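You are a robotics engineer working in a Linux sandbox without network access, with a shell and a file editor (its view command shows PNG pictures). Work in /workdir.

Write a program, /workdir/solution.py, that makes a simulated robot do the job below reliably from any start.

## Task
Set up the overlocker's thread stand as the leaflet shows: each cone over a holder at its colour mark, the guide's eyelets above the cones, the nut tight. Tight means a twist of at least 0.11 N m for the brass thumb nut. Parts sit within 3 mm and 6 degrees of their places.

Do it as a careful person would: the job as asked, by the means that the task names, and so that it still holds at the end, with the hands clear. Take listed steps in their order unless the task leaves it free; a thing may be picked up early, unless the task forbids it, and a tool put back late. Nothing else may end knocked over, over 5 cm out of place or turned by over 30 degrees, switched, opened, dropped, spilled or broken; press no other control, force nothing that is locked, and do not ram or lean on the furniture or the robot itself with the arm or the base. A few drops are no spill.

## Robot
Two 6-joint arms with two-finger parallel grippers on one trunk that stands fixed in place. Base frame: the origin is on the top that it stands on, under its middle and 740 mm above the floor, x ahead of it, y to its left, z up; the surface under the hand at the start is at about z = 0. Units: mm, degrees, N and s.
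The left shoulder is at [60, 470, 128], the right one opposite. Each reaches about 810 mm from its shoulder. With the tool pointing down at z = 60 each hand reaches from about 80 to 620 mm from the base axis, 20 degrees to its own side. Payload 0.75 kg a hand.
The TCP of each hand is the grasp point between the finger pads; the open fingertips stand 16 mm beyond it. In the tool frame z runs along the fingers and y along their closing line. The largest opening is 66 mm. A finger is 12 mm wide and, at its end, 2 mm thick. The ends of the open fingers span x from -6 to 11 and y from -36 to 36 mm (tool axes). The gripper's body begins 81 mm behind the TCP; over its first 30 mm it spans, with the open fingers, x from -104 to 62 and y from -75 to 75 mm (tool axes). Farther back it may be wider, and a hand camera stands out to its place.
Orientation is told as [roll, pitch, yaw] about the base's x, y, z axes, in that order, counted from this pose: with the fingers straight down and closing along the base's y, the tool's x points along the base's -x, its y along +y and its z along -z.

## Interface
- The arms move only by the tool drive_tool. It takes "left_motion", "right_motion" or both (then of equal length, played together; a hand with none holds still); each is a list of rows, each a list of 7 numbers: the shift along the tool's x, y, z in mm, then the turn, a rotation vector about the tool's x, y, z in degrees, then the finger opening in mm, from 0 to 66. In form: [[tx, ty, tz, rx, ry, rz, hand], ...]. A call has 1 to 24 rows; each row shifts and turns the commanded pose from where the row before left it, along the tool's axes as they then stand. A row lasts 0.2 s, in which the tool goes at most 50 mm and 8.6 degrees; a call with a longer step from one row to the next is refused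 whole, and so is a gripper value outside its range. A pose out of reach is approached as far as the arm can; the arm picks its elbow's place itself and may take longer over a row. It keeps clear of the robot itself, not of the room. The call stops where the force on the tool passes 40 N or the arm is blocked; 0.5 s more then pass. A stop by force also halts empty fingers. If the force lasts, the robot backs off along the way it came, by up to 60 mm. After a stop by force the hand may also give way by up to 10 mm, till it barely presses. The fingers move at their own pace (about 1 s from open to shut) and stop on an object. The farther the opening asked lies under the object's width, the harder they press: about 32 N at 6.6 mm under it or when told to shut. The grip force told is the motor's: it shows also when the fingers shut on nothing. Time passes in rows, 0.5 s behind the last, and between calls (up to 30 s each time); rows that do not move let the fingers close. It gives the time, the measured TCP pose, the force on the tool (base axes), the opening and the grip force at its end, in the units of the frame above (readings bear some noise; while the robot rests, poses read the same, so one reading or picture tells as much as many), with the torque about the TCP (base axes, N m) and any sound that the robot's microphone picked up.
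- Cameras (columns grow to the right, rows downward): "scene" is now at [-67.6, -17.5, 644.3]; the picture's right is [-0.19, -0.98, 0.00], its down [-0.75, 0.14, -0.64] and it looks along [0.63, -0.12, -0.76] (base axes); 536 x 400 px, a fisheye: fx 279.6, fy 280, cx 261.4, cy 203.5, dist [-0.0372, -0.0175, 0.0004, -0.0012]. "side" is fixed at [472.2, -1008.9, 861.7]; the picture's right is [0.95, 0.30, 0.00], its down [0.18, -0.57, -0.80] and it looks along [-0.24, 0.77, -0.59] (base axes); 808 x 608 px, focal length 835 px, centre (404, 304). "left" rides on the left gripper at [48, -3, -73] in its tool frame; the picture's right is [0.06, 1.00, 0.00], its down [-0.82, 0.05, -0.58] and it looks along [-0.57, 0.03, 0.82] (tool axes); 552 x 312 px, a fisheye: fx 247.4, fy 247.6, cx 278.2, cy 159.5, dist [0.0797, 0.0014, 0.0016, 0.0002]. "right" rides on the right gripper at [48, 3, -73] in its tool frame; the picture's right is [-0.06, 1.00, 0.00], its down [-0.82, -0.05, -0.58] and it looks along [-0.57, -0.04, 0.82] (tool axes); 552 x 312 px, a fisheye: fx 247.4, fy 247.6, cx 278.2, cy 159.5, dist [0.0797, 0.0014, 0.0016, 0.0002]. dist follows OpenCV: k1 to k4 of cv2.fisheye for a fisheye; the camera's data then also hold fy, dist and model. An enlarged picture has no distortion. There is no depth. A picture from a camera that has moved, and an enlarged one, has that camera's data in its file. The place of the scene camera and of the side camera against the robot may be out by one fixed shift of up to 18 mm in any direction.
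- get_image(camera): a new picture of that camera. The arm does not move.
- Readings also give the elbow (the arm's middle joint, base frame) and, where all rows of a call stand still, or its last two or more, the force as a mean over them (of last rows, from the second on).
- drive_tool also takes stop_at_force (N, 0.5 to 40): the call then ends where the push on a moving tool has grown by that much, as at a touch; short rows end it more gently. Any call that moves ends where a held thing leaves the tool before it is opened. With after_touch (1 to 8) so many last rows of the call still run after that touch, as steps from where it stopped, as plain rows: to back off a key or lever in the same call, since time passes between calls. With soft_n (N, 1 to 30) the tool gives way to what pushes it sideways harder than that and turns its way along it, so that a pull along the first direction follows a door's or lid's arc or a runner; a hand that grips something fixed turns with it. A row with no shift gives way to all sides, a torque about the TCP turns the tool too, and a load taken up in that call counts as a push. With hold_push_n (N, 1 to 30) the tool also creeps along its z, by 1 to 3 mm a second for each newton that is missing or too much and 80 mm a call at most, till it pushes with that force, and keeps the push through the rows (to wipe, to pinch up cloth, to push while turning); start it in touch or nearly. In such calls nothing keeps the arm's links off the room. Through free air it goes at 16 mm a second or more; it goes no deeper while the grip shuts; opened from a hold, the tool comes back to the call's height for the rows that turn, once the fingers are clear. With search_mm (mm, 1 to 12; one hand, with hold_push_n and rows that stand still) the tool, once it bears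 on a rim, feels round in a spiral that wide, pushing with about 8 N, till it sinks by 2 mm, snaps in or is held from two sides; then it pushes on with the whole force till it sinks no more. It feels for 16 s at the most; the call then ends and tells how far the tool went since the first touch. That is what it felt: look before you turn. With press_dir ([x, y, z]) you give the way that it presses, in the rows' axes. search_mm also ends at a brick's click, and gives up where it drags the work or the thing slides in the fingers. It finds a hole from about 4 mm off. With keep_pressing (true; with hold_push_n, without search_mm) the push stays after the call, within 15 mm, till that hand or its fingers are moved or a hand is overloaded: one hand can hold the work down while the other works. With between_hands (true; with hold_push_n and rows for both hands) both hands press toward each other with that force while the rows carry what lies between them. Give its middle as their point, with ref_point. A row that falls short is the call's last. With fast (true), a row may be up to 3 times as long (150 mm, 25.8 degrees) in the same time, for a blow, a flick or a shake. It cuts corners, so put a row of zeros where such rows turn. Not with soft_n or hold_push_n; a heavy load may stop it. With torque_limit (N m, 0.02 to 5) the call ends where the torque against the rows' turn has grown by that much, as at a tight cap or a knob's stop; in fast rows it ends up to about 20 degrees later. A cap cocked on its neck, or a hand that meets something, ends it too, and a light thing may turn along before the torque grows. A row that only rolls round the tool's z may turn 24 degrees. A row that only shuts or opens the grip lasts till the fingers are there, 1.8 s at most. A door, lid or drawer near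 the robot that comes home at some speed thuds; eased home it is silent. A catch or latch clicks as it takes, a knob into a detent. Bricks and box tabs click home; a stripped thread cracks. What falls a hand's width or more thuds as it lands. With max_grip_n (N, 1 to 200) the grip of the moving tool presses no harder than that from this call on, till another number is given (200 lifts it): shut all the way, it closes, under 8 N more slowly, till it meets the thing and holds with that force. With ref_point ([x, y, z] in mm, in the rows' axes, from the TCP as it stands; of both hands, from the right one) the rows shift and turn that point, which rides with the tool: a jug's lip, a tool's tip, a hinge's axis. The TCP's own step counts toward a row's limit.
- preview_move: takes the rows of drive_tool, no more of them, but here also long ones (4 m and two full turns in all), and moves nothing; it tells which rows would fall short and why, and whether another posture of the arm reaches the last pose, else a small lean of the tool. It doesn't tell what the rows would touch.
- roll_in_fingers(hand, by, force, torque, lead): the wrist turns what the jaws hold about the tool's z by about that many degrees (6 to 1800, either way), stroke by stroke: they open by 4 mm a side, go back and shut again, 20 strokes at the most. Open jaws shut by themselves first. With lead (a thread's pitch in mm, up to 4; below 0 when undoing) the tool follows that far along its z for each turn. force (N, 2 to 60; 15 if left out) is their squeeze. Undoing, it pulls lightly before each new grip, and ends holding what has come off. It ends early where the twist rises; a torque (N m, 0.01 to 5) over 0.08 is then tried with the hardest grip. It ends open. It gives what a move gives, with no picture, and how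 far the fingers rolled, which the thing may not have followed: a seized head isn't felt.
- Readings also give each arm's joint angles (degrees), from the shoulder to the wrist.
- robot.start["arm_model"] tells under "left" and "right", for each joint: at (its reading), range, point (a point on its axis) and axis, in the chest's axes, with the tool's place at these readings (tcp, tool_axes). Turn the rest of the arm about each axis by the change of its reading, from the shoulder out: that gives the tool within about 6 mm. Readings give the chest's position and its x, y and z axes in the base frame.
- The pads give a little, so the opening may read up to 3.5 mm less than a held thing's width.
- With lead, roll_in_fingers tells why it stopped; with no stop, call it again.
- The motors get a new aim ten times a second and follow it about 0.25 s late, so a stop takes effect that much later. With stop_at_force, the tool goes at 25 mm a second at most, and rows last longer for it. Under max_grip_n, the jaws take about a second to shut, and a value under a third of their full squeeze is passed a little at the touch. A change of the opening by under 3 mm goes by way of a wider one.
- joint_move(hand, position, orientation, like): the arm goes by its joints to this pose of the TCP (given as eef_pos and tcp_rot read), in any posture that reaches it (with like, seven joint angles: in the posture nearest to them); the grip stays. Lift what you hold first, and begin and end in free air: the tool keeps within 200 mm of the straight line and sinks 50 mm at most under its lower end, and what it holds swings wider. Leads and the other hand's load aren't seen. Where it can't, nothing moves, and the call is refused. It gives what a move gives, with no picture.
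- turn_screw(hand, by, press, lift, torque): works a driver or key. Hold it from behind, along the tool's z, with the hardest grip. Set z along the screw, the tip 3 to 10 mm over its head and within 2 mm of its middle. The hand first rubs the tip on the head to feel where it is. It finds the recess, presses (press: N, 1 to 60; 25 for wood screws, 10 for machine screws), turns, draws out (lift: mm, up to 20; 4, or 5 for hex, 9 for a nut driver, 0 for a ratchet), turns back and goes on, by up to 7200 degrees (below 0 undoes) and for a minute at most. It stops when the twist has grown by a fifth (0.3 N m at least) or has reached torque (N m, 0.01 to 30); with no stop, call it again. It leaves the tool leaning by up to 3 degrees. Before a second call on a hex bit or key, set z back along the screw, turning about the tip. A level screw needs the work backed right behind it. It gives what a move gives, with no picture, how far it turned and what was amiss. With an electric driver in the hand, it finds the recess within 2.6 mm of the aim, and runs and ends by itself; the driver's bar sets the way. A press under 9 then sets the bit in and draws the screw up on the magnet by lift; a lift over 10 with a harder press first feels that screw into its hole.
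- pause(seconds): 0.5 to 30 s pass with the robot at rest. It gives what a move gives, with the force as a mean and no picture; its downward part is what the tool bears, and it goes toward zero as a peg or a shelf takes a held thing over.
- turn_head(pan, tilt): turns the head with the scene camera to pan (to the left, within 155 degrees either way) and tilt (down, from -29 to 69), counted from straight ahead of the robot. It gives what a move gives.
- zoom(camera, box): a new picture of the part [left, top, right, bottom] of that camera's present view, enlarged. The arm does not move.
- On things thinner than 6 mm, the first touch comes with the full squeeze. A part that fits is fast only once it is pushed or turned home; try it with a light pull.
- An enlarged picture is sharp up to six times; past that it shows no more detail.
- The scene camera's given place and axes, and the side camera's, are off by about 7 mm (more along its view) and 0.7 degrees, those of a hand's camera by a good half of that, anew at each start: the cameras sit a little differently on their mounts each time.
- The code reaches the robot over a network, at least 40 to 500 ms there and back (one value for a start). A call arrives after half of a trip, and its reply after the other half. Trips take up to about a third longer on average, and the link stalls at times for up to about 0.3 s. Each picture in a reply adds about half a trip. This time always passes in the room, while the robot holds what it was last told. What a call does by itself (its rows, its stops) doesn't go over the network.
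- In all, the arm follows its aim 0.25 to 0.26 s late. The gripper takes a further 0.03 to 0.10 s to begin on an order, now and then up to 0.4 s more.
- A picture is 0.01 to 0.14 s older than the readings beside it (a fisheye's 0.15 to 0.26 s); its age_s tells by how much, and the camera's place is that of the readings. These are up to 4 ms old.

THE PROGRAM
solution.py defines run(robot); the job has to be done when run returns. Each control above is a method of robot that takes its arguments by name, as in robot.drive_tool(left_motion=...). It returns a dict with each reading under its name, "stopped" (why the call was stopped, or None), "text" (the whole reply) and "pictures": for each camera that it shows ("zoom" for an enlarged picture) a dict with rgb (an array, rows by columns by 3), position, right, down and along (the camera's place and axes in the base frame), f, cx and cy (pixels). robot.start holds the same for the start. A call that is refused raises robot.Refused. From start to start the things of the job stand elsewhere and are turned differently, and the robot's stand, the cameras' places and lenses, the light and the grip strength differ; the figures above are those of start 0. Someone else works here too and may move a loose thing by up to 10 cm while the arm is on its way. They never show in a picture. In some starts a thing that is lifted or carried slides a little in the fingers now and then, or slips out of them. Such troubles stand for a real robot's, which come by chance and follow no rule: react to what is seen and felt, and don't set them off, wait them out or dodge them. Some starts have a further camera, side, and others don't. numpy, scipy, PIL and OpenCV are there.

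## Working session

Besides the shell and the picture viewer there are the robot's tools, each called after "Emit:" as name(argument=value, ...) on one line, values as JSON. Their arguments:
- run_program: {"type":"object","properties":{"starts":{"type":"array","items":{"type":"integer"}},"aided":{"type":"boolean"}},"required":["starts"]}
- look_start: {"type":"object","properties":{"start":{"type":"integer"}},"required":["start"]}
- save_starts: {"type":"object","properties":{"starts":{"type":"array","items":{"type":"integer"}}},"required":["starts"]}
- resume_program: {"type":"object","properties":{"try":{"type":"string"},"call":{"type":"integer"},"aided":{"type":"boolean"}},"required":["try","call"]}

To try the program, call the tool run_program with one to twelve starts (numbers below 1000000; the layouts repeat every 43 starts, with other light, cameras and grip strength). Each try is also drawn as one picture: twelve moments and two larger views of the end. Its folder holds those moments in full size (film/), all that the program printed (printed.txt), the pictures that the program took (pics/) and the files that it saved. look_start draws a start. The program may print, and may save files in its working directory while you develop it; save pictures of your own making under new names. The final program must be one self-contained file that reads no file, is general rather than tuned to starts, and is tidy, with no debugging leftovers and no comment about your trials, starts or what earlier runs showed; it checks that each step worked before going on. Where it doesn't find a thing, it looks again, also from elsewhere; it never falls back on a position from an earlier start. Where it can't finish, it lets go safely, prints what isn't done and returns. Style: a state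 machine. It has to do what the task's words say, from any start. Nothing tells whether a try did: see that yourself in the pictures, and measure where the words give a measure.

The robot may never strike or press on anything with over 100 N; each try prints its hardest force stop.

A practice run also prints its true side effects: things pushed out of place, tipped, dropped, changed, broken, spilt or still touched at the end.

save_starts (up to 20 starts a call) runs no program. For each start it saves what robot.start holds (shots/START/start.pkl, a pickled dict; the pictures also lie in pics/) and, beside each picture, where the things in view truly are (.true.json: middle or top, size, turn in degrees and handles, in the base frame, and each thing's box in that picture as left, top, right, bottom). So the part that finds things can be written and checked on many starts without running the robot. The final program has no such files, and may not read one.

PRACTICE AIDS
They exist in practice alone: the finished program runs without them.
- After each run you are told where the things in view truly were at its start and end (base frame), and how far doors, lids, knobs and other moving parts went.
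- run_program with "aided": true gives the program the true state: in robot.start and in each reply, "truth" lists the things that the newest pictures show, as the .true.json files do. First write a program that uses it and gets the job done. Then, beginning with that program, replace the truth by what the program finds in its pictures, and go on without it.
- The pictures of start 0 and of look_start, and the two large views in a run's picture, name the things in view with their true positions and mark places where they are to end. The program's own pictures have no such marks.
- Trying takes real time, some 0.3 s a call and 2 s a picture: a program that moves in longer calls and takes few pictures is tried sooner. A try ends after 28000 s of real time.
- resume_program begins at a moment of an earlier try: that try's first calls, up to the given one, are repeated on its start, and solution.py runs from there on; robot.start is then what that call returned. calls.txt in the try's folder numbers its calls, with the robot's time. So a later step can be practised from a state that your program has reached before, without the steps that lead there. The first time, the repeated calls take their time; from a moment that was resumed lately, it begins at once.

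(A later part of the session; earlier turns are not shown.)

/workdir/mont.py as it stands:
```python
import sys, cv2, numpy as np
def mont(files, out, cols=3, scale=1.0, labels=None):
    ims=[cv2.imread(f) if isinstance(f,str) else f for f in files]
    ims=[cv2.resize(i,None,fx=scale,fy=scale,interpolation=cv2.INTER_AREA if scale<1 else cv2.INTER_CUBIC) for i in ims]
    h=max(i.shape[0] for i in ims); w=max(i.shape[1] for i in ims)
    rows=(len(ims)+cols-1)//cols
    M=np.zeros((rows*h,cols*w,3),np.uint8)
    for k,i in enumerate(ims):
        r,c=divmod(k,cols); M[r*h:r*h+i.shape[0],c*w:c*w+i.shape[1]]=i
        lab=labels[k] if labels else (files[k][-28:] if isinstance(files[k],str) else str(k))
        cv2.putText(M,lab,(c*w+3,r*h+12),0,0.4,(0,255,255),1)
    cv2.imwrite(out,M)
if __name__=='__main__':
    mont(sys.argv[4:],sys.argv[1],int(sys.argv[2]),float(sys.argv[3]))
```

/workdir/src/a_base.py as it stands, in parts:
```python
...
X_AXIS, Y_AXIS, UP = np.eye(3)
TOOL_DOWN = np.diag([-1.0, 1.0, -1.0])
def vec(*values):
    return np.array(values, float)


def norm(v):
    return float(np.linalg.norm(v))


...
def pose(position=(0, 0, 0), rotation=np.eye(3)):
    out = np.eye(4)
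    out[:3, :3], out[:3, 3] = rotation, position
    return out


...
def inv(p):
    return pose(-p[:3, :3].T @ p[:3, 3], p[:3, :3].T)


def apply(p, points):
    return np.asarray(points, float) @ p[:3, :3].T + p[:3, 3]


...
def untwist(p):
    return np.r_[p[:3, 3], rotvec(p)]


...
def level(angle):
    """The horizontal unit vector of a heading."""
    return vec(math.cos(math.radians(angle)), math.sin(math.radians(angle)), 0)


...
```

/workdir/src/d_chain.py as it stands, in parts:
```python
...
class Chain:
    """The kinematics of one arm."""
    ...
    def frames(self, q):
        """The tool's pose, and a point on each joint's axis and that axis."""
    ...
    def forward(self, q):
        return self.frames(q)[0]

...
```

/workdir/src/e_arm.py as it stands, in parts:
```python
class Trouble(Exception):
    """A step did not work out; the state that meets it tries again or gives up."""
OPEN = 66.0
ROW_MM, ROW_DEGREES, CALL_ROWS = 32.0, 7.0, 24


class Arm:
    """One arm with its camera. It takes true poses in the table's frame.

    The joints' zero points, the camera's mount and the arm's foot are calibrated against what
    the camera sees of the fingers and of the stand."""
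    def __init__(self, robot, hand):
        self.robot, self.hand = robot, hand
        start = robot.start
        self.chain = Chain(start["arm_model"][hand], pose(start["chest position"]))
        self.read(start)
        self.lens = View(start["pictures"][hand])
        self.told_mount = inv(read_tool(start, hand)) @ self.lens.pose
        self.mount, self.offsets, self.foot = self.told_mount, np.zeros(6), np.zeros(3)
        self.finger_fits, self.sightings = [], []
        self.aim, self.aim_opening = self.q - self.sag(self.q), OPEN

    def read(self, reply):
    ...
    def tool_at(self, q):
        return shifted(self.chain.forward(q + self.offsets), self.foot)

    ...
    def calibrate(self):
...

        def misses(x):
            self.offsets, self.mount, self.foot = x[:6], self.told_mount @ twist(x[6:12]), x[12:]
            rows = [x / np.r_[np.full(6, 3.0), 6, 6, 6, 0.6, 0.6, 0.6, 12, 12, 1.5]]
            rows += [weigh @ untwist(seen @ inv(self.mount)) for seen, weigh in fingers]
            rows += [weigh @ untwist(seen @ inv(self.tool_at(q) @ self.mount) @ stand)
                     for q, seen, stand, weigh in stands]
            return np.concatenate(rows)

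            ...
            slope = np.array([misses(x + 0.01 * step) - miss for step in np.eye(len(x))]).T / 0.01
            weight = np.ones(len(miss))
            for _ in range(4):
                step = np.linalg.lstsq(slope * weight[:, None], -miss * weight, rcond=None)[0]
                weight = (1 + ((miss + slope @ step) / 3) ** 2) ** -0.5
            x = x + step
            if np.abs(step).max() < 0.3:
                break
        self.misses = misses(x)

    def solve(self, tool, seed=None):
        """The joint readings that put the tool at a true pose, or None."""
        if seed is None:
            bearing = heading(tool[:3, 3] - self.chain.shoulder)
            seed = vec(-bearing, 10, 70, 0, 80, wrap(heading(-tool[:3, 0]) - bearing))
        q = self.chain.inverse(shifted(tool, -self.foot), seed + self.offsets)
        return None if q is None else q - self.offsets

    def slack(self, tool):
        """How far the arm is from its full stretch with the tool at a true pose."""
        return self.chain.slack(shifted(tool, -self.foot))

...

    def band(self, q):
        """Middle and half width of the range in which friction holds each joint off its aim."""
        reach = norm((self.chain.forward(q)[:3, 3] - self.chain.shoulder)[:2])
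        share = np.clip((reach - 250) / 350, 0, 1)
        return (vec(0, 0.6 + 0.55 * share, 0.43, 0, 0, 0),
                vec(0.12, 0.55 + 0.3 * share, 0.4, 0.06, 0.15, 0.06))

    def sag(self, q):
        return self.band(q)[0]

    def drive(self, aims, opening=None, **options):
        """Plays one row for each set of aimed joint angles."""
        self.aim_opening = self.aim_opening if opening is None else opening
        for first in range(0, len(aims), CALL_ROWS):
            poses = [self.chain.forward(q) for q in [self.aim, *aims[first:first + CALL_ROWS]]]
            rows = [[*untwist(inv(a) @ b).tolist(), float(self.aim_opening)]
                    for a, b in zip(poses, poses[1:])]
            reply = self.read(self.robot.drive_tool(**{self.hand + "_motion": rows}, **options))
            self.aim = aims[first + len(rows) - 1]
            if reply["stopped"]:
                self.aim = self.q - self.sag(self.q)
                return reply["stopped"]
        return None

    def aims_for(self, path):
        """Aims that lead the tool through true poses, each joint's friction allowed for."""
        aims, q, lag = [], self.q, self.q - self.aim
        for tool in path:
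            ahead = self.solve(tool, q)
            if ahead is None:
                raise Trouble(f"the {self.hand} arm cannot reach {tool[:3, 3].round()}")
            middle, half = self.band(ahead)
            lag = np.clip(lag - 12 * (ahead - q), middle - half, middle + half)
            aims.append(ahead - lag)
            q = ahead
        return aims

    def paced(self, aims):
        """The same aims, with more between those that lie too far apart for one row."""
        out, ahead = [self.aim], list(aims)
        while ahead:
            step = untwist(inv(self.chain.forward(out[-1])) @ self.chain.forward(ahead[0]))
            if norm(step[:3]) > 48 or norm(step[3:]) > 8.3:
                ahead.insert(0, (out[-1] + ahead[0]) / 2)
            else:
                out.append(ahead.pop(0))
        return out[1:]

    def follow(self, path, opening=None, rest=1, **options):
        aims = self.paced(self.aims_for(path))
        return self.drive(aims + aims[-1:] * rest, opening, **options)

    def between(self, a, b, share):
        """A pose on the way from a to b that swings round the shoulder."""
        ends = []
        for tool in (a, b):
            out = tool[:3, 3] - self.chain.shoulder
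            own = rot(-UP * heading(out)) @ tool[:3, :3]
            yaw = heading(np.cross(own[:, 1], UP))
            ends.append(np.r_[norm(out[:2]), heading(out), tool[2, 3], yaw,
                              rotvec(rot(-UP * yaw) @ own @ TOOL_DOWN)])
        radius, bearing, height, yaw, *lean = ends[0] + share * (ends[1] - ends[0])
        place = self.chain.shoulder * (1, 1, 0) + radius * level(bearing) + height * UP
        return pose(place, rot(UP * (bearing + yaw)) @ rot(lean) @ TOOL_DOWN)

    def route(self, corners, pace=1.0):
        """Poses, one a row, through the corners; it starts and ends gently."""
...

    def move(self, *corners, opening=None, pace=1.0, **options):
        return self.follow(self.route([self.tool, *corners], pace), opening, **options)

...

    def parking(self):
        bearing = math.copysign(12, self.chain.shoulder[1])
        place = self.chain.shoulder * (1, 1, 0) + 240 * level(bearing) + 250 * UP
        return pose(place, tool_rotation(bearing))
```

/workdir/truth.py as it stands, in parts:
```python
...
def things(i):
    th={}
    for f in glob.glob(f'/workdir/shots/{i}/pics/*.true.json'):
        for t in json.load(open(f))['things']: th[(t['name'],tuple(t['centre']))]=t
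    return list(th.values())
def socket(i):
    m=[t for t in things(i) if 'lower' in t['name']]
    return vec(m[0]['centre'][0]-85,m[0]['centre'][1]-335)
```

View /workdir/start0/pics/000_side.png

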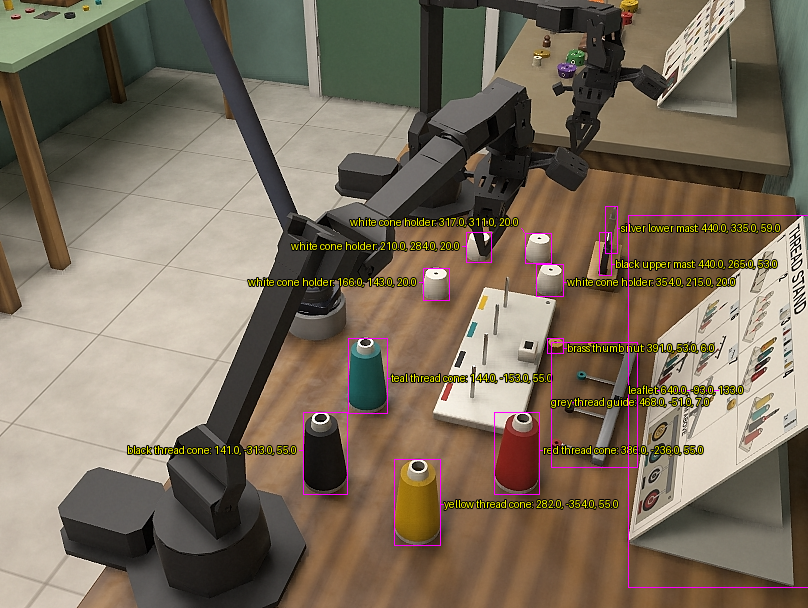

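```bash
cd /workdir && ls runs && cat runs/014_start3/printed.txt | cut -c1-200 && cat dev.py truth.py && cat x/fric.py t23.py
```

```text
003_start3
004_start3
005_start3
006_start3
007_start1
007_start5
008_start1
009_start0
010_start12
010_start13
010_start19
010_start26
010_start28
010_start4
011_start3
012_start3
013_start3
014_start3
015_start1
015_start19
015_start7
left fing True 0.99 [ 0.41 -1.83 -2.52 -0.35  0.13 -0.17]
left stand True 0.75 484 moved [-3.03  0.28  2.22 -0.84 -1.74  5.  ] [ 1.73  0.15 -0.04 -1.53 -0.88 -3.28] [ 2.45  0.93 -0.04]
left fing True 0.94 [ 0.43 -1.67 -2.62 -0.19  0.13 -0.19]
left stand True 0.77 403 moved [-2.46 -1.3  -1.03 -0.06  0.11  0.1 ] [ 0.32 -0.19  0.49 -1.56 -1.04 -4.67] [-8.04 -2.55  0.05]
left stand True 0.95 532 moved [-0.21  1.07  0.    0.01  0.06 -0.06] [ 0.16 -0.62  0.93 -1.58 -1.05 -4.75] [-8.57 -5.15 -0.52]
left stand True 0.85 416 moved [-0.5   2.14  0.29 -0.   -0.03  0.12] [ 0.11  0.14 -0.28 -1.65 -0.52 -4.84] [-10.22  -2.26  -1.11]
===== holder
loc 0.99 188 [ 0.41 -0.45 -0.8   0.03  0.   -0.  ]
  at [-1.17  0.49 -0.65  0.06 -0.05 -0.08]
  grip 42.2
  stand True 0.87 330 moved [-0.08 -0.02  0.07 -0.02  0.   -0.01]
  held 0.92 155 [-0.21 -1.85  2.   -0.02  0.08 -0.01] sd [0.04 0.04 0.05 0.08 0.08 2.  ]
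    +7 [ 0.7  -0.8  81.78 -0.14  0.03 -0.17] F [ 3.5 -9.7  3.5] e [-0.24  1.19  0.13  0.07 -0.19 -0.35] 
    fine [ 0.49 -0.5  77.88  0.15 -0.09 -0.18] F [-1.   4.2  1.7] e [-0.16  0.49 -0.01 -0.01  0.03 -0.25] 
    fine [-0.31  0.25 77.48  0.25 -0.09 -0.28] F [ 3.7 -9.1 -0.2] e [-0.04  1.8   0.02 -0.12  0.06 -0.24] 
    -8 [ 0.24 -0.06 67.76 -0.14  0.06  0.07] F [-1.1 -2.3  6.6] e [ 0.06  0.08  0.2  -0.02 -0.09 -0.06] 
    seat+3 [ 0.05 -0.2  18.27 -0.14  0.06  0.05] F [ 1.8 -3.5  6.8] e [-0.15  0.17  0.18  0.11 -0.15 -0.07] 
    push 3 [-0.02 -0.33 15.77 -0.24  0.08  0.04] F [ 2.  -3.9 13.8] e [-0.15 -0.2  -0.01  0.11  0.3  -0.08] 
            push 9 [-0.08 -0.74 15.56 -0.73  0.22  0.02] F [ 1.8 -3.4 22.2] e [-0.19 -0.99 -0.02  0.2   0.61 -0.17] 
            relax [-0.11 -0.84 15.66 -0.73  0.22  0.02] F [-2.3  9.3 -2.1] e [ 0.    0.86  0.4  -0.    0.03  0.  ] 
  check True 0.9 259 [-0.08  0.07 -0.18  0.1   0.    0.02]
===== holder
loc 0.99 187 [-0.03 -0.11 -0.33  0.13  0.03 -0.47]
  at [-0.74  0.45  0.12  0.06 -0.09  0.28]
  grip 43.8
  stand True 0.93 157 moved [ 0.11  0.71 -0.64 -0.01  0.01 -0.02]
  held 0.88 142 [-0.24 -2.66  0.72 -0.15  0.    0.  ] sd [0.05 0.05 0.05 0.09 0.09 2.  ]
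    +7 [ 1.55  2.98 76.84  0.86 -0.14 -0.03] F [  4.4 -19.6   0.9] e [-0.24  2.03  0.73  0.05  0.02 -0.21] 
    fine [ 1.11  0.5  76.75  0.17  0.02 -0.05] F [ 1.  -3.8 -4.3] e [-0.26  1.86  1.23 -0.01 -0.22 -0.26] 
    fine [ 1.08  0.41 77.15  0.17  0.02 -0.05] F [ 0.   3.6 -7.5] e [-0.26  1.83  1.06  0.11 -0.33 -0.26] 
    fine [ 0.91  0.21 77.66  0.07  0.03 -0.05] F [ 2.2 -7.4 -2.7] e [-0.24  1.75  0.97  0.1  -0.25 -0.24] 
    fine [ 0.25  0.44 78.06  0.07  0.03 -0.05] F [ 1.5 -1.9 -4. ] e [-0.16  1.62  0.89  0.1   0.   -0.15] 
    -8 [ 0.35  0.2  67.16 -0.13  0.06 -0.1 ] F [ 0.8 -3.   5.5] e [-0.17  0.1   0.38  0.1  -0.22 -0.22] 
    seat+3 [ 0.21  0.06 19.54 -0.13  0.02 -0.2 ] F [ 0.8 -3.3  5.7] e [-0.14  0.07  0.18  0.06  0.02 -0.29] 
    push 3 [ 0.22  0.16 16.24 -0.12  0.03 -0.22] F [ 0.9 -7.1 14.3] e [-0.15 -0.15  0.01  0.07  0.41 -0.31] 
            push 9 [-0.01 -1.46 15.76 -0.62  0.07 -0.13] F [ 0.5 -4.3 19.6] e [-0.13 -0.62 -0.31  0.04  0.7  -0.2 ] 
            relax [ 0.12 -1.3  16.65 -0.61  0.17 -0.13] F [-1.4  5.9  0.3] e [-0.06  0.87  0.43  0.11  0.1  -0.09] 
  check True 0.91 256 [ 0.06 -0.55 -0.13  0.12  0.12  0.02]
===== lower mast
loc 0.99 270 [ 1.91  1.14  0.75 -0.18  0.16 -0.07]
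  at [ 1.28  2.31 -0.08  0.07 -0.14  0.18]
  grip 11.0
  stand True 0.89 199 moved [ 0.02  0.32 -0.08 -0.01  0.   -0.01]
  held 0.86 220 [-0.54 -0.56  0.51 -0.53  0.44 -0.05] sd [0.06 0.11 0.19 0.11 0.04 0.21]
    +7 [ 1.54 -1.26 43.46 -0.14 -0.12  0.04] F [-5.8 19.3 -5.2] e [-0.2   0.49  0.76  0.   -0.18 -0.12] 
    fine [ 1.06  0.67 39.55  0.15  0.    0.1 ] F [  5.8 -17.8   3. ] e [-0.23  2.    0.22 -0.09 -0.05 -0.08] 
    fine [ 0.88  0.02 41.95  0.05 -0.01  0.11] F [-2.7  7.2 -7.5] e [-0.2   1.92  0.57 -0.1   0.08 -0.  ] 
    fine [ 0.21  1.41 38.94  0.24  0.11  0.08] F [  5.6 -16.6   2.2] e [-0.2   1.89  0.24 -0.02  0.16  0.05] 
    fine [ 0.12  0.41 39.34  0.04  0.09  0.07] F [ 0.6 -2.2 -3.8] e [-0.18  1.85  0.92  0.14  0.12  0.01] 
    -8 [-0.88 -0.09 28.83 -0.16  0.18 -0.11] F [-3.8  6.4  0.1] e [-0.15  0.17  0.43  0.22 -0.25 -0.17] 
    seat+3 [-0.67  0.21 16.92 -0.16  0.19 -0.16] F [ 2.9 -4.8  4.7] e [-0.2   0.18  0.59  0.39 -0.41 -0.43] 
    push 3 [-0.17 -1.63 16.16 -0.65 -0.05 -0.14] F [  3.4 -10.2  14.5] e [-0.14 -0.18  0.25  0.28 -0.25 -0.31] 
            push 9 [ 0.5  -2.81 16.3  -1.04 -0.18 -0.03] F [ 1.4 -1.8 16.1] e [-0.16 -0.58 -0.2   0.23  0.18 -0.17] 
            push 18 [ 0.79 -5.44 15.77 -1.93 -0.36  0.06] F [ 1.7 -6.2 22.9] e [-0.15 -1.29 -0.5   0.32  0.28 -0.09] 
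            push 27 [ 1.12 -8.01 15.6  -2.92 -0.64  0.17] F [ 2.6 -8.1 28. ] e [-0.09 -2.12 -0.62  0.31  0.2   0.07] 
            relax [ 0.95 -8.07 15.88 -3.03 -0.45  0.12] F [-1.3  1.9  0.6] e [-0.1   1.    0.49  0.29 -0.04 -0.25] 
  check True 0.96 503 [ 0.38  0.01 -0.14  0.03  0.    0.09]
===== upper mast
loc 0.92 195 [ 1.57 -0.51 -1.81 -0.2   0.2   0.39]
  at [ 0.83  0.25 -0.31  0.04  0.02  0.07]
  grip 10.8
  stand True 0.98 230 moved [ 0.11  0.25  0.09 -0.01  0.   -0.02]
  held 0.83 179 [ 0.33  1.07  0.08  0.27 -0.35 -0.22] sd [0.06 0.1  0.17 0.18 0.06 0.27]
    +7 [ -0.2    1.1  126.43   0.53   0.12  -0.06] F [  7.2 -22.3   6.7] e [-0.1   2.09  0.8  -0.09 -0.32 -0.16] 
    fine [ -0.08   0.08 128.43   0.23   0.09  -0.06] F [ 0.1 -0.2 -5. ] e [-0.06  2.08  0.71 -0.03  0.29 -0.11] 
    -8 [ -0.36   1.63 113.23   0.62   0.22   0.05] F [  6.7 -21.3   4.7] e [-0.14  2.13  0.37 -0.04  0.18  0.09] 
    seat+3 [ -0.19   1.44 105.23   0.52   0.21   0.1 ] F [  6.6 -20.5   4.8] e [-0.16  2.1   0.25 -0.03  0.23  0.13] 
    push 3 [  0.14  -0.88 104.04  -0.17   0.04  -0.  ] F [  6.2 -20.8   8.9] e [-0.15  1.9  -0.23  0.04  0.21  0.02] 
            push 9 [  0.09  -1.   103.97  -0.75  -0.11  -0.11] F [  5.7 -17.7  11.5] e [-0.17  1.28 -0.25  0.1   0.26 -0.1 ] 
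            push 18 [ -0.05  -1.33 104.15  -1.73  -0.4   -0.1 ] F [  5.5 -15.3  13.9] e [-0.15  0.29 -0.21  0.13  0.18 -0.1 ] 
            push 27 [  0.11  -2.07 104.15  -2.81  -0.7   -0.1 ] F [  4.3 -10.5  18.1] e [-0.16 -0.66 -0.17  0.2  -0.01 -0.14] 
            relax [  0.23  -2.49 104.27  -3.11  -0.73  -0.01] F [  6.5 -17.4   9.6] e [-0.02  0.86  0.78  0.06 -0.46  0.02] 
  check True 0.9 480 [ 0.19 -1.93 -1.56  0.03  0.05 -0.03]
===== guide
loc 0.87 381 [-0.15  0.55 -0.89  0.07 -0.08  0.11]
  at [1.51 0.57 1.24 0.27 0.2  0.07]
  grip 15.5
  stand True 0.97 143 moved [ 0.36  0.2   0.07 -0.02  0.04  0.03]
  held 0.94 174 [-0.09  1.64 -0.61  0.11  0.49  0.07] sd [0.12 0.22 0.15 0.11 0.6  0.02]
    +7 [  0.29   1.71 202.54   1.08   0.28  -0.09] F [  6.1 -17.8   3.6] e [-0.2   2.22  1.01  0.05 -0.07 -0.26] 
    fine [  1.02  -1.28 203.76   0.19   0.1    0.02] F [  4.4 -14.2   0.4] e [-0.2   2.27  1.12  0.01 -0.34 -0.17] 
    fine [  1.03   0.01 204.15   0.49   0.13   0.03] F [ 2.8 -8.  -4.6] e [-0.22  2.27  0.84  0.05 -0.07 -0.12] 
    fine [  0.55   1.36 199.33   0.87   0.35   0.05] F [  8.2 -24.8   6.1] e [-0.25  2.21  0.85  0.03 -0.08 -0.16] 
    fine [  0.49   0.22 201.35   0.48   0.22  -0.02] F [  6.  -19.8   3.7] e [-0.21  2.17  1.27  0.16 -0.38 -0.19] 
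    -8 [  0.94   0.73 190.15   0.68   0.23   0.13] F [  7.9 -23.8   6. ] e [-0.24  2.26  0.54 -0.05 -0.05  0.04] 
    tenon [  1.06   0.09 188.77  -0.39   0.03  -0.19] F [  4.3 -13.9   6.5] e [-0.34  1.64 -0.08  0.23  0.15 -0.36] 
    seat+3 [  0.97  -1.59 188.03  -1.58  -0.19  -0.02] F [  5.  -11.5  16.9] e [-0.31 -0.57 -0.01  0.48 -0.51 -0.35] 
    push 3 [  1.    -1.38 187.97  -2.17  -0.34   0.09] F [  4.8 -10.1  19.8] e [-0.33 -1.11 -0.16  0.48 -0.45 -0.25] 
            push 9 [  0.64  -2.64 187.83  -2.96  -0.61   0.13] F [  4.1 -13.8  24.1] e [-0.23 -1.52 -0.44  0.44 -0.6  -0.13] 
            push 18 [ -0.07  -4.87 187.08  -3.94  -0.8    0.12] F [  5.6 -14.5  29.5] e [-0.11 -1.86 -1.22  0.54 -0.49 -0.02] 
            push 27 [ -0.79  -3.13 171.63  -3.06  -0.62   0.04] F [  4.6 -12.9  25.1] e [-0.06 -1.49 -0.8   0.46 -0.37 -0.07] 
            relax [ -1.12  -2.43 171.94  -3.36  -0.56   0.09] F [  5.9 -17.2   9.8] e [-0.05  0.67  1.04  0.19 -0.5  -0.07] 
  check True 0.88 740 [ 0.26 -1.19  0.14 -0.05 -0.45 -0.09]
===== nut
loc 0.78 142 [ 0.69 -0.15 -0.93 -0.25 -0.22  0.  ]
  at [ -6.2    7.64 -22.89  -0.27  -2.92   2.37]
  grip 0.0
Traceback (most recent call last):
  File "solution.py", line 1242, in run
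    a.move(a.drawn_in(shifted(a.tool,UP*(zt-a.tool[2,3])),0),a.drawn_in(shifted(at(entry),UP*(zt+10-at(entry)[2,3])),0)); a.move(at(entry+12),pace=.4)
                                                                                                                          ~~~~~~^^^^^^^^^^^^^^^^^^^^^^
  File "solution.py", line 859, in move
    return self.follow(self.route([self.tool, *corners], pace), opening, **options)
           ~~~~~~~~~~~^^^^^^^^^^^^^^^^^^^^^^^^^^^^^^^^^^^^^^^^^^^^^^^^^^^^^^^^^^^^^
  File "solution.py", line 828, in follow
    aims = self.paced(self.aims_for(path))
                      ~~~~~~~~~~~~~^^^^^^
  File "solution.py", line 809, in aims_for
    raise Trouble(f"the {self.hand} arm cannot reach {tool[:3, 3].round()}")
<run_path>.Trouble: the left arm cannot reach [195. -28. 266.]
import glob,pickle,json,sys
for _f in sorted(glob.glob('/workdir/src/*.py')):
    exec(compile(open(_f).read(),_f,'exec'))
from mont import mont
np.set_printoptions(precision=2,suppress=True,linewidth=170)
def draw(view,items,covers=(),scale=1):
    im=cv2.resize(view.rgb[...,::-1].astype(np.uint8),None,fx=scale,fy=scale,interpolation=cv2.INTER_CUBIC)
    for k,(sh,w) in enumerate(items):
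        rows,_=visible_edges(sh,w,covers,1.5)
        if not len(rows): continue
        px=view.project(apply(w,rows[:,:3]))
        for p in px[view.contains(px,0)]:
            p=(p+.5)*scale-.5
            cv2.circle(im,(int(p[0]*16),int(p[1]*16)),10,[(0,255,0),(255,0,255),(255,255,0)][k%3],-1,cv2.LINE_AA,4)
    return im
def loadpic(path):
    p=json.load(open(path+'.json')); p['rgb']=cv2.imread(path+'.png')[...,::-1]; return p
def mkview(d):
    v=View.__new__(View); v.__dict__.update(d); return v
def gam(im,g=.7): return np.clip(255*(np.asarray(im)/255.)**g,0,255).astype(np.uint8)
from dev import *
def things(i):
    th={}
    for f in glob.glob(f'/workdir/shots/{i}/pics/*.true.json'):
        for t in json.load(open(f))['things']: th[(t['name'],tuple(t['centre']))]=t
    return list(th.values())
def socket(i):
    m=[t for t in things(i) if 'lower' in t['name']]
    return vec(m[0]['centre'][0]-85,m[0]['centre'][1]-335)
def run(robot):
    a=Arm(robot,'left'); a.sync(a.between(a.tool,a.parking(),.05)); L=[]; rng=np.random.default_rng(1)
    for r,z,lean,yaw in [(200,160,0,0),(300,160,0,0),(400,160,0,20),(480,160,0,0),(530,170,0,-30),(600,170,25,0),(660,170,45,0),(560,260,20,-25),(450,260,0,0),(320,260,0,0),(450,160,35,-40)]:
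        b=-62; T=pose(a.chain.shoulder*(1,1,0)+r*level(b)+z*UP,tool_rotation(b+yaw,lean)); a.move(T); q0=a.solve(T,a.q); c=q0-a.sag(q0)
        def rec(t,s): L.append(dict(t=t,s=s,q=a.q.copy(),aim=a.aim.copy(),W=np.r_[a.force,a.torque]))
        for s in (1,-1):
            s=s*vec(1,1,-1,1,1,1); h=a.band(q0)[1]
            a.drive(list(np.linspace(a.aim,c+s*(h+.5),4)[1:])); 
            for k in range(3): a.drive([a.aim+s*.15]); rec('edge',s)
            a.read(robot.pause(seconds=3)); rec('rest',s)
    pickle.dump((a.chain.__dict__,L),open('log.pkl','wb'))
from dev import *
for f in sorted(glob.glob('runs/015_*/log.pkl')):
    d,L=pickle.load(open(f,'rb')); ch=Chain.__new__(Chain); ch.__dict__.update(d); print(f)
    E=[];T=[];G=[]
    for l in L:
        tool,J=ch.jacobian(l['q']); J=J.copy(); J[:3]*=180/np.pi/1000; T.append(J.T@l['W']); E.append(l['q']-l['aim'])
        _,P,A=ch.frames(l['q']); c=apply(tool,[0,0,-100]); lv=lambda j,p:np.cross(p-P[j],-UP)@A[j]/100
        G.append([lv(1,P[2]),lv(1,P[4]),lv(1,c),lv(2,P[4]),lv(2,c),lv(3,c),lv(4,c)])
    E,T,G=map(np.array,(E,T,G)); S=np.array([l['s'] for l in L]); edge=np.array([l['t']=='edge' for l in L]); k=np.arange(len(L))%4
    gf={0:[],1:[2],2:[4],3:[5],4:[6],5:[]}
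    for j in range(6):
        A=np.c_[E[:,j],np.ones(len(E)),G[:,gf[j]]]; x=np.linalg.lstsq(A,T[:,j],rcond=None)[0]; out=f'j{j} tau~{x} rms {np.std(T[:,j]-A@x):.2f}'
        for s in (1,-1):
            m=edge&(S[:,j]==s)&(k>0); A=np.c_[np.ones(m.sum()),G[m][:,gf[j]]]; x=np.linalg.lstsq(A,E[m,j],rcond=None)[0]
            r=(S[:,j]==s)&(k==3); out+=f' | e{s:+d} {x} rms {np.std(E[m,j]-A@x):.2f} creep {np.mean(E[r,j]-E[np.roll(r,-1),j]):.2f}'
        print(out)
print(G[::8].T)
```

```bash
cd /workdir && cat > t24.py <<'E'
from dev import *
for f in sorted(glob.glob('runs/015_*/log.pkl'))[:2]:
    d,L=pickle.load(open(f,'rb')); print(f)
    for i in range(0,len(L),8):
        if i//8 not in (1,3,5,7): continue
        for k in range(8):
            l=L[i+k]; dq=l['q']-L[i+k-1]['q'] if k else 0*l['q']
            print(i//8,l['t'],'e',l['q']-l['aim'],'dq',dq)
E
python3 t24.py | cut -c1-130
```

```text
runs/015_start1/log.pkl
1 edge e [ 0.06 -0.1   0.94 -0.29 -0.23  0.12] dq [ 0. -0.  0.  0.  0.  0.]
1 edge e [-0.02 -0.08  0.91 -0.44 -0.38  0.04] dq [ 0.07  0.17 -0.18  0.    0.01  0.07]
1 edge e [-0.   -0.2   1.02 -0.48 -0.41  0.04] dq [ 0.17  0.02 -0.04  0.11  0.12  0.14]
1 rest e [ 0.16 -0.04  0.75 -0.48 -0.3   0.1 ] dq [ 0.16  0.17 -0.27  0.    0.11  0.06]
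1 edge e [ 0.12  1.48 -0.09  0.2   0.4   0.19] dq [-1.88 -1.27  1.57 -1.04 -1.19 -1.63]
1 edge e [ 0.33  1.36 -0.08 -0.06  0.25  0.4 ] dq [ 0.06 -0.27  0.16 -0.41 -0.3   0.07]
1 edge e [ 0.29  1.53 -0.24  0.09  0.4   0.46] dq [-0.19  0.02 -0.02  0.   -0.   -0.09]
1 rest e [ 0.19  1.39 -0.    0.09  0.3   0.37] dq [-0.09 -0.14  0.24  0.   -0.1  -0.09]
3 edge e [ 0.02  0.27  0.74 -0.4  -0.06  0.07] dq [0. 0. 0. 0. 0. 0.]
3 edge e [-0.1   0.14  0.85 -0.25 -0.21 -0.06] dq [ 0.03  0.02 -0.04  0.3   0.01  0.02]
3 edge e [ 0.06 -0.04  1.01 -0.39 -0.34  0.1 ] dq [ 0.31 -0.03  0.01  0.    0.02  0.31]
3 rest e [ 0.11 -0.04  1.02 -0.4  -0.45  0.15] dq [ 0.05  0.    0.01 -0.   -0.12  0.05]
3 edge e [0.22 2.21 0.08 0.21 0.04 0.19] dq [-1.73 -0.85  1.46 -1.11 -1.4  -1.68]
3 edge e [ 0.16  2.33 -0.08  0.26  0.23  0.13] dq [-0.21 -0.03 -0.01 -0.1   0.04 -0.2 ]
3 edge e [ 0.22  2.23 -0.01 -0.09  0.21  0.23] dq [-0.09 -0.25  0.21 -0.5  -0.17 -0.05]
3 rest e [ 0.2   2.12  0.11 -0.09  0.2   0.21] dq [-0.02 -0.11  0.12  0.   -0.01 -0.02]
5 edge e [-0.05  0.31  1.01 -0.21 -0.3  -0.16] dq [0. 0. 0. 0. 0. 0.]
5 edge e [-0.18  0.47  0.44 -0.08  0.16 -0.31] dq [ 0.01  0.31 -0.72  0.28  0.61  0.  ]
5 edge e [-0.1   0.26  0.67 -0.27 -0.02 -0.13] dq [ 0.24 -0.06  0.08 -0.04 -0.03  0.32]
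5 rest e [-0.03  0.3   0.73 -0.19 -0.13 -0.1 ] dq [ 0.07  0.04  0.06  0.08 -0.11  0.03]
5 edge e [0.14 2.49 0.2  0.17 0.34 0.28] dq [-1.67 -1.12  1.87 -1.36 -1.44 -1.35]
5 edge e [0.17 2.49 0.12 0.09 0.36 0.32] dq [-0.12 -0.15  0.07 -0.22 -0.12 -0.11]
5 edge e [0.14 2.27 0.59 0.15 0.06 0.26] dq [-0.18 -0.37  0.62 -0.09 -0.45 -0.21]
5 rest e [ 0.07  2.13  0.75  0.19 -0.07  0.18] dq [-0.08 -0.13  0.16  0.04 -0.13 -0.08]
7 edge e [-0.15  0.2   0.97 -0.22 -0.08 -0.11] dq [ 0.  0.  0.  0.  0. -0.]
7 edge e [-0.09  0.11  1.01 -0.37 -0.18 -0.24] dq [ 0.22  0.07 -0.12 -0.    0.05  0.03]
7 edge e [-0.03  0.2   0.94 -0.41 -0.19 -0.  ] dq [ 0.2   0.24 -0.22  0.11  0.14  0.39]
7 rest e [-0.01  0.16  1.03 -0.38 -0.34  0.01] dq [ 0.03 -0.04  0.1   0.03 -0.15  0.01]
7 edge e [0.26 2.37 0.28 0.06 0.21 0.09] dq [-1.57 -1.02  1.64 -1.29 -1.35 -1.65]
7 edge e [0.32 2.42 0.1  0.01 0.28 0.16] dq [-0.09 -0.11 -0.03 -0.19 -0.08 -0.07]
7 edge e [ 0.22  2.17  0.59  0.15 -0.05  0.05] dq [-0.25 -0.39  0.64 -0.01 -0.48 -0.26]
7 rest e [ 0.16  1.94  0.91  0.13 -0.26 -0.02] dq [-0.06 -0.24  0.32 -0.02 -0.21 -0.07]
runs/015_start19/log.pkl
1 edge e [-0.07 -0.18  1.08 -0.09 -0.5  -0.16] dq [ 0. -0.  0.  0.  0.  0.]
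1 edge e [-0.18 -0.16  1.09 -0.13 -0.48 -0.4 ] dq [ 0.03  0.17 -0.14  0.1   0.17 -0.09]
1 edge e [-0.09 -0.22  1.06 -0.28 -0.33 -0.1 ] dq [ 0.24  0.09 -0.19  0.01  0.3   0.44]
1 rest e [-0.06 -0.11  0.84 -0.17 -0.24  0.1 ] dq [ 0.03  0.11 -0.22  0.11  0.1   0.2 ]
1 edge e [ 0.26  1.5  -0.05  0.2   0.14  0.23] dq [-1.52 -1.18  1.51 -1.35 -1.52 -1.59]
1 edge e [ 0.07  1.41 -0.01  0.35  0.24  0.04] dq [-0.34 -0.24  0.19  0.   -0.05 -0.34]
1 edge e [ 0.25  1.32  0.21  0.09 -0.04  0.24] dq [ 0.03 -0.24  0.36 -0.41 -0.43  0.04]
1 rest e [ 0.21  1.22  0.33  0.09 -0.06  0.2 ] dq [-0.04 -0.1   0.12  0.   -0.02 -0.04]
3 edge e [-0.15  0.01  1.23 -0.1  -0.4  -0.22] dq [0. 0. 0. 0. 0. 0.]
3 edge e [-0.11 -0.13  1.31 -0.25 -0.39 -0.07] dq [ 0.2   0.01 -0.07  0.    0.16  0.3 ]
3 edge e [-0.06 -0.14  1.24 -0.4  -0.46 -0.03] dq [ 0.2   0.14 -0.22  0.    0.08  0.2 ]
3 rest e [ 0.01 -0.2   1.26 -0.4  -0.53  0.05] dq [ 0.08 -0.05  0.03 -0.   -0.07  0.07]
3 edge e [0.15 2.42 0.15 0.31 0.17 0.02] dq [-1.7  -0.48  1.28 -1.02 -1.2  -1.75]
3 edge e [ 0.2   2.23  0.23  0.16 -0.08  0.09] dq [-0.1  -0.34  0.24 -0.29 -0.4  -0.08]
3 edge e [ 0.02  2.31  0.13  0.31  0.08 -0.09] dq [-0.33 -0.07  0.05  0.    0.01 -0.33]
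3 rest e [ 0.04  2.1   0.34  0.21 -0.02  0.03] dq [ 0.02 -0.21  0.21 -0.1  -0.09  0.12]
5 edge e [-0.17 -0.18  1.84 -0.13 -0.64 -0.12] dq [0. 0. 0. 0. 0. 0.]
5 edge e [-0.19 -0.07  1.41 -0.16 -0.27 -0.1 ] dq [ 0.13  0.26 -0.58  0.12  0.51  0.17]
5 edge e [-0.15 -0.2   1.52 -0.23 -0.4  -0.02] dq [ 0.19  0.01 -0.04  0.09  0.02  0.23]
5 rest e [-0.12 -0.13  1.47 -0.19 -0.43 -0.1 ] dq [ 0.02  0.07 -0.05  0.03 -0.02 -0.08]
5 edge e [0.26 2.38 0.51 0.06 0.13 0.52] dq [-1.45 -0.78  1.44 -1.46 -1.34 -1.1 ]
5 edge e [0.2  2.41 0.54 0.14 0.12 0.42] dq [-0.21 -0.12  0.18 -0.07 -0.16 -0.25]
5 edge e [0.16 2.56 0.3  0.21 0.35 0.34] dq [-0.19 -0.   -0.09 -0.08  0.09 -0.23]
5 rest e [0.08 2.33 0.61 0.24 0.18 0.26] dq [-0.07 -0.23  0.3   0.03 -0.18 -0.08]
7 edge e [-0.04 -0.53  2.13 -0.47 -1.07 -0.28] dq [ 0.  0.  0.  0.  0. -0.]
7 edge e [-0.12 -0.64  2.7  -0.43 -1.35 -0.25] dq [ 0.06  0.03  0.42  0.19 -0.14  0.18]
7 edge e [-0.22 -0.68  2.57 -0.2  -1.16 -0.4 ] dq [ 0.05  0.12 -0.28  0.38  0.35 -0.  ]
7 rest e [-0.18 -0.79  2.71 -0.14 -1.27 -0.46] dq [ 0.04 -0.11  0.14  0.06 -0.11 -0.06]
7 edge e [0.26 2.39 0.41 0.11 0.09 0.16] dq [-1.4  -0.06  0.1  -1.46 -0.54 -1.1 ]
7 edge e [0.22 2.51 0.25 0.07 0.29 0.23] dq [-0.19 -0.03 -0.01 -0.2   0.05 -0.09]
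7 edge e [0.2  2.52 0.28 0.17 0.27 0.12] dq [-0.17 -0.14  0.18 -0.05 -0.18 -0.26]
7 rest e [0.15 2.46 0.18 0.09 0.38 0.09] dq [-0.06 -0.06 -0.1  -0.07  0.12 -0.03]
```

```bash
cd /workdir && python3 - <<'E'
from dev import *
s=pickle.load(open('shots/0/start.pkl','rb'))
ch=Chain(s['arm_model']['left'],pose(s['chest position'])); print(ch.limits.T,ch.stretch,ch.wrist,ch.zero); print(ch.points,ch.axes)
from truth import *
for i in range(30):
    th=things(i); so=socket(i); g=[t for t in th if 'guide' in t['name']][0]; n=[t for t in th if 'nut' in t['name']]; lf=[t for t in th if 'leaf' in t['name']]
    print(i,so,'nut',vec(*n[0]['centre'][:2])-so if n else None,'guide',vec(*g['centre'][:2])-so,g.get('turn'),'leaf',vec(*lf[0]['centre'][:2])-so if lf else None)
E
cat runs/014_start3/calls.txt | head -8; grep -l preview runs/*/calls.txt
```

```text
[[-175. -104.    2. -175. -105. -175.]
 [ 175.   70.  178.  175.  126.  175.]] 605.9059394038134 [  -0.16    0.02 -199.71] [28.09 -1.96 89.33 -0.07 93.25 28.02]
[[ 60.1 470.2  80.1]
 [ 60.1 470.2 128.1]
 [103.6 447.  430. ]
 [279.8 352.9 439.1]
 [368.  305.9 443.7]
 [367.  306.5 339. ]] [[ 0.    0.   -1.  ]
 [ 0.47  0.88  0.  ]
 [ 0.47  0.88  0.  ]
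 [-0.88  0.47 -0.05]
 [ 0.47  0.88  0.  ]
 [ 0.01 -0.01  1.  ]]
0 [355.   0.] nut [36. 53.] guide [113. -51.] None leaf [285. -93.]
1 [355.   0.] nut [ 77. 188.] guide [ 97. -13.] None leaf None
2 [ 355. -100.] nut [102. 163.] guide [118. -58.] None leaf [285.  85.]
3 [205. -50.] nut [ 59. 168.] guide [ 80. -46.] None leaf [281. -60.]
4 [ 355. -100.] nut [ 59. 200.] guide [101. -25.] None leaf [308.  10.]
5 [355.  50.] nut [ 76. 143.] guide [107. -41.] None leaf [283.  18.]
6 [255. -50.] nut [ 91. 186.] guide [ 88. -42.] None leaf [273.  98.]
7 [355.  50.] nut [146. 183.] guide [117.  -9.] None leaf None
8 [305. -50.] nut [182. 115.] guide [129. -89.] None leaf [315. -65.]
9 [ 305. -100.] nut [107. 119.] guide [106. -54.] None leaf [304.  40.]
10 [255.   0.] nut [169. 172.] guide [ 93. -71.] None leaf [264. -83.]
11 [355.   0.] nut [ 64. 185.] guide [ 87. -41.] None leaf [275. -78.]
12 [ 355. -150.] nut [157. 215.] guide [ 94. -70.] None leaf [278. -91.]
13 [ 355. -150.] nut [119. 145.] guide [105. -30.] None leaf [279. -10.]
14 [355.   0.] nut [172. 227.] guide [ 83. -37.] None leaf [292. -93.]
15 [355.   0.] nut [ 71. 199.] guide [91. 22.] None leaf [268. -58.]
16 [355. 100.] nut [81. 74.] guide [ 111. -111.] None leaf None
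17 [355. -50.] nut [139. 217.] guide [96. 28.] None leaf [295.  -6.]
18 [355. -50.] nut [ 97. 170.] guide [115. -56.] None leaf [281. -44.]
19 [355.  50.] nut [-63. 270.] guide [ 71. -66.] None leaf None
20 [305. -50.] nut [ 78. 134.] guide [ 87. -44.] None leaf [281.  61.]
21 [255. -50.] nut [ 79. 158.] guide [107. -48.] None leaf [297.  11.]
22 [355. -50.] nut [ 94. 167.] guide [ 91. -53.] None leaf [290. -90.]
23 [355. -50.] nut [160.  93.] guide [89. 19.] None leaf [301. -15.]
24 [ 355. -100.] nut [121. 180.] guide [108. -19.] None leaf [302. -88.]
25 [305.  50.] nut [ 99. 189.] guide [101. -54.] None leaf None
26 [255.   0.] nut [141.  60.] guide [  85. -119.] None leaf [286.  19.]
27 [355.   0.] nut [ 95. 101.] guide [103. -93.] None leaf [296. -23.]
28 [355.   0.] nut [121. 145.] guide [ 94. -56.] None leaf [302. -49.]
29 [355. -50.] nut [ 70. 201.] guide [ 87. -32.] None leaf [298.  38.]
1 0.9 s joint_move
2 3.7 s drive_tool
3 4.6 s joint_move
4 6.7 s drive_tool
5 7.9 s turn_head
6 8.1 s get_image
7 8.8 s zoom
8 14.4 s drive_tool
runs/004_start3/calls.txt
```

```bash
cd /workdir && cp -r src src_old1 && python3 - <<'E'
import re
p='src/e_arm.py'; s=open(p).read()
s=s.replace('''ROW_MM, ROW_DEGREES, CALL_ROWS = 32.0, 7.0, 24
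''','''ROW_MM, ROW_DEGREES, CALL_ROWS = 32.0, 7.0, 24
# How far friction and weight hold each joint off its aim while it turns up and while it turns
# down: a fixed share, and a share for each 100 mm of the lever at which the hand hangs.
LAG = np.array([[-0.13, -0.55, 0.15, -0.22, -0.3, -0.12], [0.18, 0.15, 1.0, 0.16, 0.15, 0.18]])
LAG_BY_LEVER = np.array([[0, 0.13, 0, 0.3, 0.3, 0], [0, 0.43, 0, 0.3, 0.3, 0]])
STEERING = [0, 4, 1]    # in fine work the foot and the wrist steer, and the shoulder lowers
''')
s=s.replace('''        self.aim, self.aim_opening = self.q - self.sag(self.q), OPEN
''','''        self.learnt_lag = np.zeros((2, 6))
        self.aim, self.aim_opening = None, OPEN
''')
s=s.replace("        self.misses = misses(x)\n","        misses(x)\n")
i=s.index("    def band(self, q):"); j=s.index("    def paced(self, aims):")
s=s[:i]+'''    def band(self, q):
        """The two ends of the range in which friction holds each joint off its aim."""
        tool, points, axes = self.chain.frames(q)
        lever = np.sum(np.cross(UP, apply(tool, (0, 0, -100)) - points) * axes, 1) / 100
        return np.sort(LAG + LAG_BY_LEVER * lever + self.learnt_lag, axis=0)

    def drive(self, aims, opening=None, **options):
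        """Plays one row for each set of aimed joint angles."""
        self.aim_opening = self.aim_opening if opening is None else opening
        aims = self.paced(aims)
        for first in range(0, len(aims), CALL_ROWS):
            poses = [self.chain.forward(q) for q in [self.aim, *aims[first:first + CALL_ROWS]]]
            rows = [[*untwist(inv(a) @ b).tolist(), float(self.aim_opening)]
                    for a, b in zip(poses, poses[1:])]
            reply = self.read(self.robot.drive_tool(**{self.hand + "_motion": rows}, **options))
            self.aim = None if reply["stopped"] else aims[first + len(rows) - 1]
            if reply["stopped"]:
                raise Trouble(f"the {self.hand} arm stopped: {reply['stopped']}")

    def aims_for(self, path):
        """Aims that lead the joints along a path, their friction allowed for."""
        aims, q, lag = [], self.q, self.q - self.aim
        for ahead in path:
            lag = np.clip(lag - 12 * (ahead - q), *self.band(ahead))
            aims.append(ahead - lag)
            q = ahead
        return aims

    def joints_for(self, tools):
        path = [self.q]
        for tool in tools:
            path.append(self.solve(tool, path[-1]))
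            if path[-1] is None:
                raise Trouble(f"the {self.hand} arm cannot reach {tool[:3, 3].round()}")
        return path[1:]

'''+s[j:]
i=s.index("    def follow(self, path"); j=s.index("    def between(self")
s=s[:i]+'''    def follow(self, path, opening=None, free=True):
        """Leads the joints along a path. In free air, where they end tells of their friction."""
        aims = self.aims_for(path)
        self.drive(aims + aims[-1:], opening)
        if free and self.slack(self.tool) > 8:
            at_edge = np.abs(path[-1] - aims[-1] - self.band(path[-1])) < 1e-6
            self.learnt_lag += 0.5 * at_edge * np.clip(self.q - path[-1], -0.6, 0.6)

'''+s[j:]
i=s.index("    def move(self, *corners"); j=s.index("    def parking(self")
s=s[:i]+'''    def move(self, *corners, opening=None, pace=1.0, free=True):
        tools = self.route([self.tool, *corners], pace) or corners[-1:]
        self.follow(self.joints_for(tools), opening, free)

    def steering(self, point):
        """How a point of the tool moves for a degree of each steering joint."""
        tool, jacobian = self.chain.jacobian(self.q + self.offsets)
        swing = np.cross(np.radians(jacobian[3:].T), tool[:3, :3] @ point).T
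        return (jacobian[:3] + swing)[:, STEERING]

    def raised(self, tool, height):
        """The pose from which the shoulder alone lowers the tool by so much to the given one."""
        q = self.joints_for([tool])[0]
        q[1] += height / self.chain.jacobian(q)[1][2, 1]
        return self.tool_at(q)

    def creep(self, point, target, gap, tolerance):
        """Steers a point of the tool to where the shoulder alone takes it down the gap to a target."""
        for _ in range(12):
            slope = self.steering(point)
            turns = np.linalg.solve(slope, target - apply(self.tool, point))
            height = -slope[2, 2] * turns[2]
            if norm(slope[:, :2] @ turns[:2]) < tolerance and 0 < height < gap + 1.5:
                return True
            wanted = height > (gap + 1, gap + 1, gap + 1)
            wanted[:2] = np.linalg.norm(slope * turns, axis=0)[:2] > 0.5 * tolerance
            turns[2] = np.clip(gap - height, -3, 3) / slope[2, 2] * (wanted[2] or height <= 0)
            step = np.zeros(6)
            step[STEERING] = turns * (0.8 * wanted[0], 0.8 * wanted[1], 1)
            self.follow([self.q + step])
        return False

    def lean_on(self, depth):
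        """Lowers the shoulder's aim: the tool sinks by depth, or presses with about half as many N."""
        step = np.eye(6)[1] * -depth / self.steering(np.zeros(3))[2, 2]
        count = math.ceil(abs(depth) / 2)
        self.follow([self.q + step * (i + 1) / count for i in range(count)], free=False)

    def stir(self, point, radius, phase):
        """Leads the aim of a point of the tool once round a level circle, and back."""
        slope, aims = self.steering(point), []
        for angle in phase + np.arange(0, 361, 45):
            aims.append(self.aim.copy())
            aims[-1][STEERING] += np.linalg.solve(slope, radius * level(angle))
        self.drive(aims + [self.aim])

    def relax(self):
        """Takes the aim to where the joints stand, so that the tool presses on nothing."""
        self.drive(list(np.linspace(self.aim, self.q - self.band(self.q).mean(0), 3)[1:]))

    def grip(self, opening):
        self.drive([self.aim], opening)

    def sync(self):
        """Gives the joints a known aim, at which they stay where they are."""
        aim = self.q - self.band(self.q).mean(0)
        told = self.chain.forward(aim)
        angles = Rotation.from_matrix(told[:3, :3] @ TOOL_DOWN).as_euler("xyz", degrees=True)
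        self.read(self.robot.joint_move(hand=self.hand, position=told[:3, 3].tolist(),
                                        orientation=angles.tolist(),
                                        like=self.reply[self.hand + "_joint angles"]))
        self.aim = aim

'''+s[j:]
open(p,'w').write(s)
E
grep -n "sync\|joint_move" x/*.py | cut -c1-200
```

```text
x/common.py:8:        a.sync(a.between(a.tool,a.parking(),.05)); a.move(a.parking())
x/fric.py:2:    a=Arm(robot,'left'); a.sync(a.between(a.tool,a.parking(),.05)); L=[]; rng=np.random.default_rng(1)
x/map1.py:7:        a.sync(shifted(a.tool,UP*20)); a.move(a.parking()); print(a.reply['time'],a.q-a.aim,untwist(inv(a.parking())@a.tool),a.reply['stopped'])
x/sysid.py:11:            d=robot.joint_move(hand=h,position=list(T[:3,3]),orientation=list(Rotation.from_matrix(T[:3,:3]@TOOL_DOWN).as_euler('xyz',degrees=True)))
x/sysid2.py:5:    d=robot.joint_move(hand=h,position=list(T[:3,3]),orientation=list(Rotation.from_matrix(T[:3,:3]@TOOL_DOWN).as_euler('xyz',degrees=True)))
```

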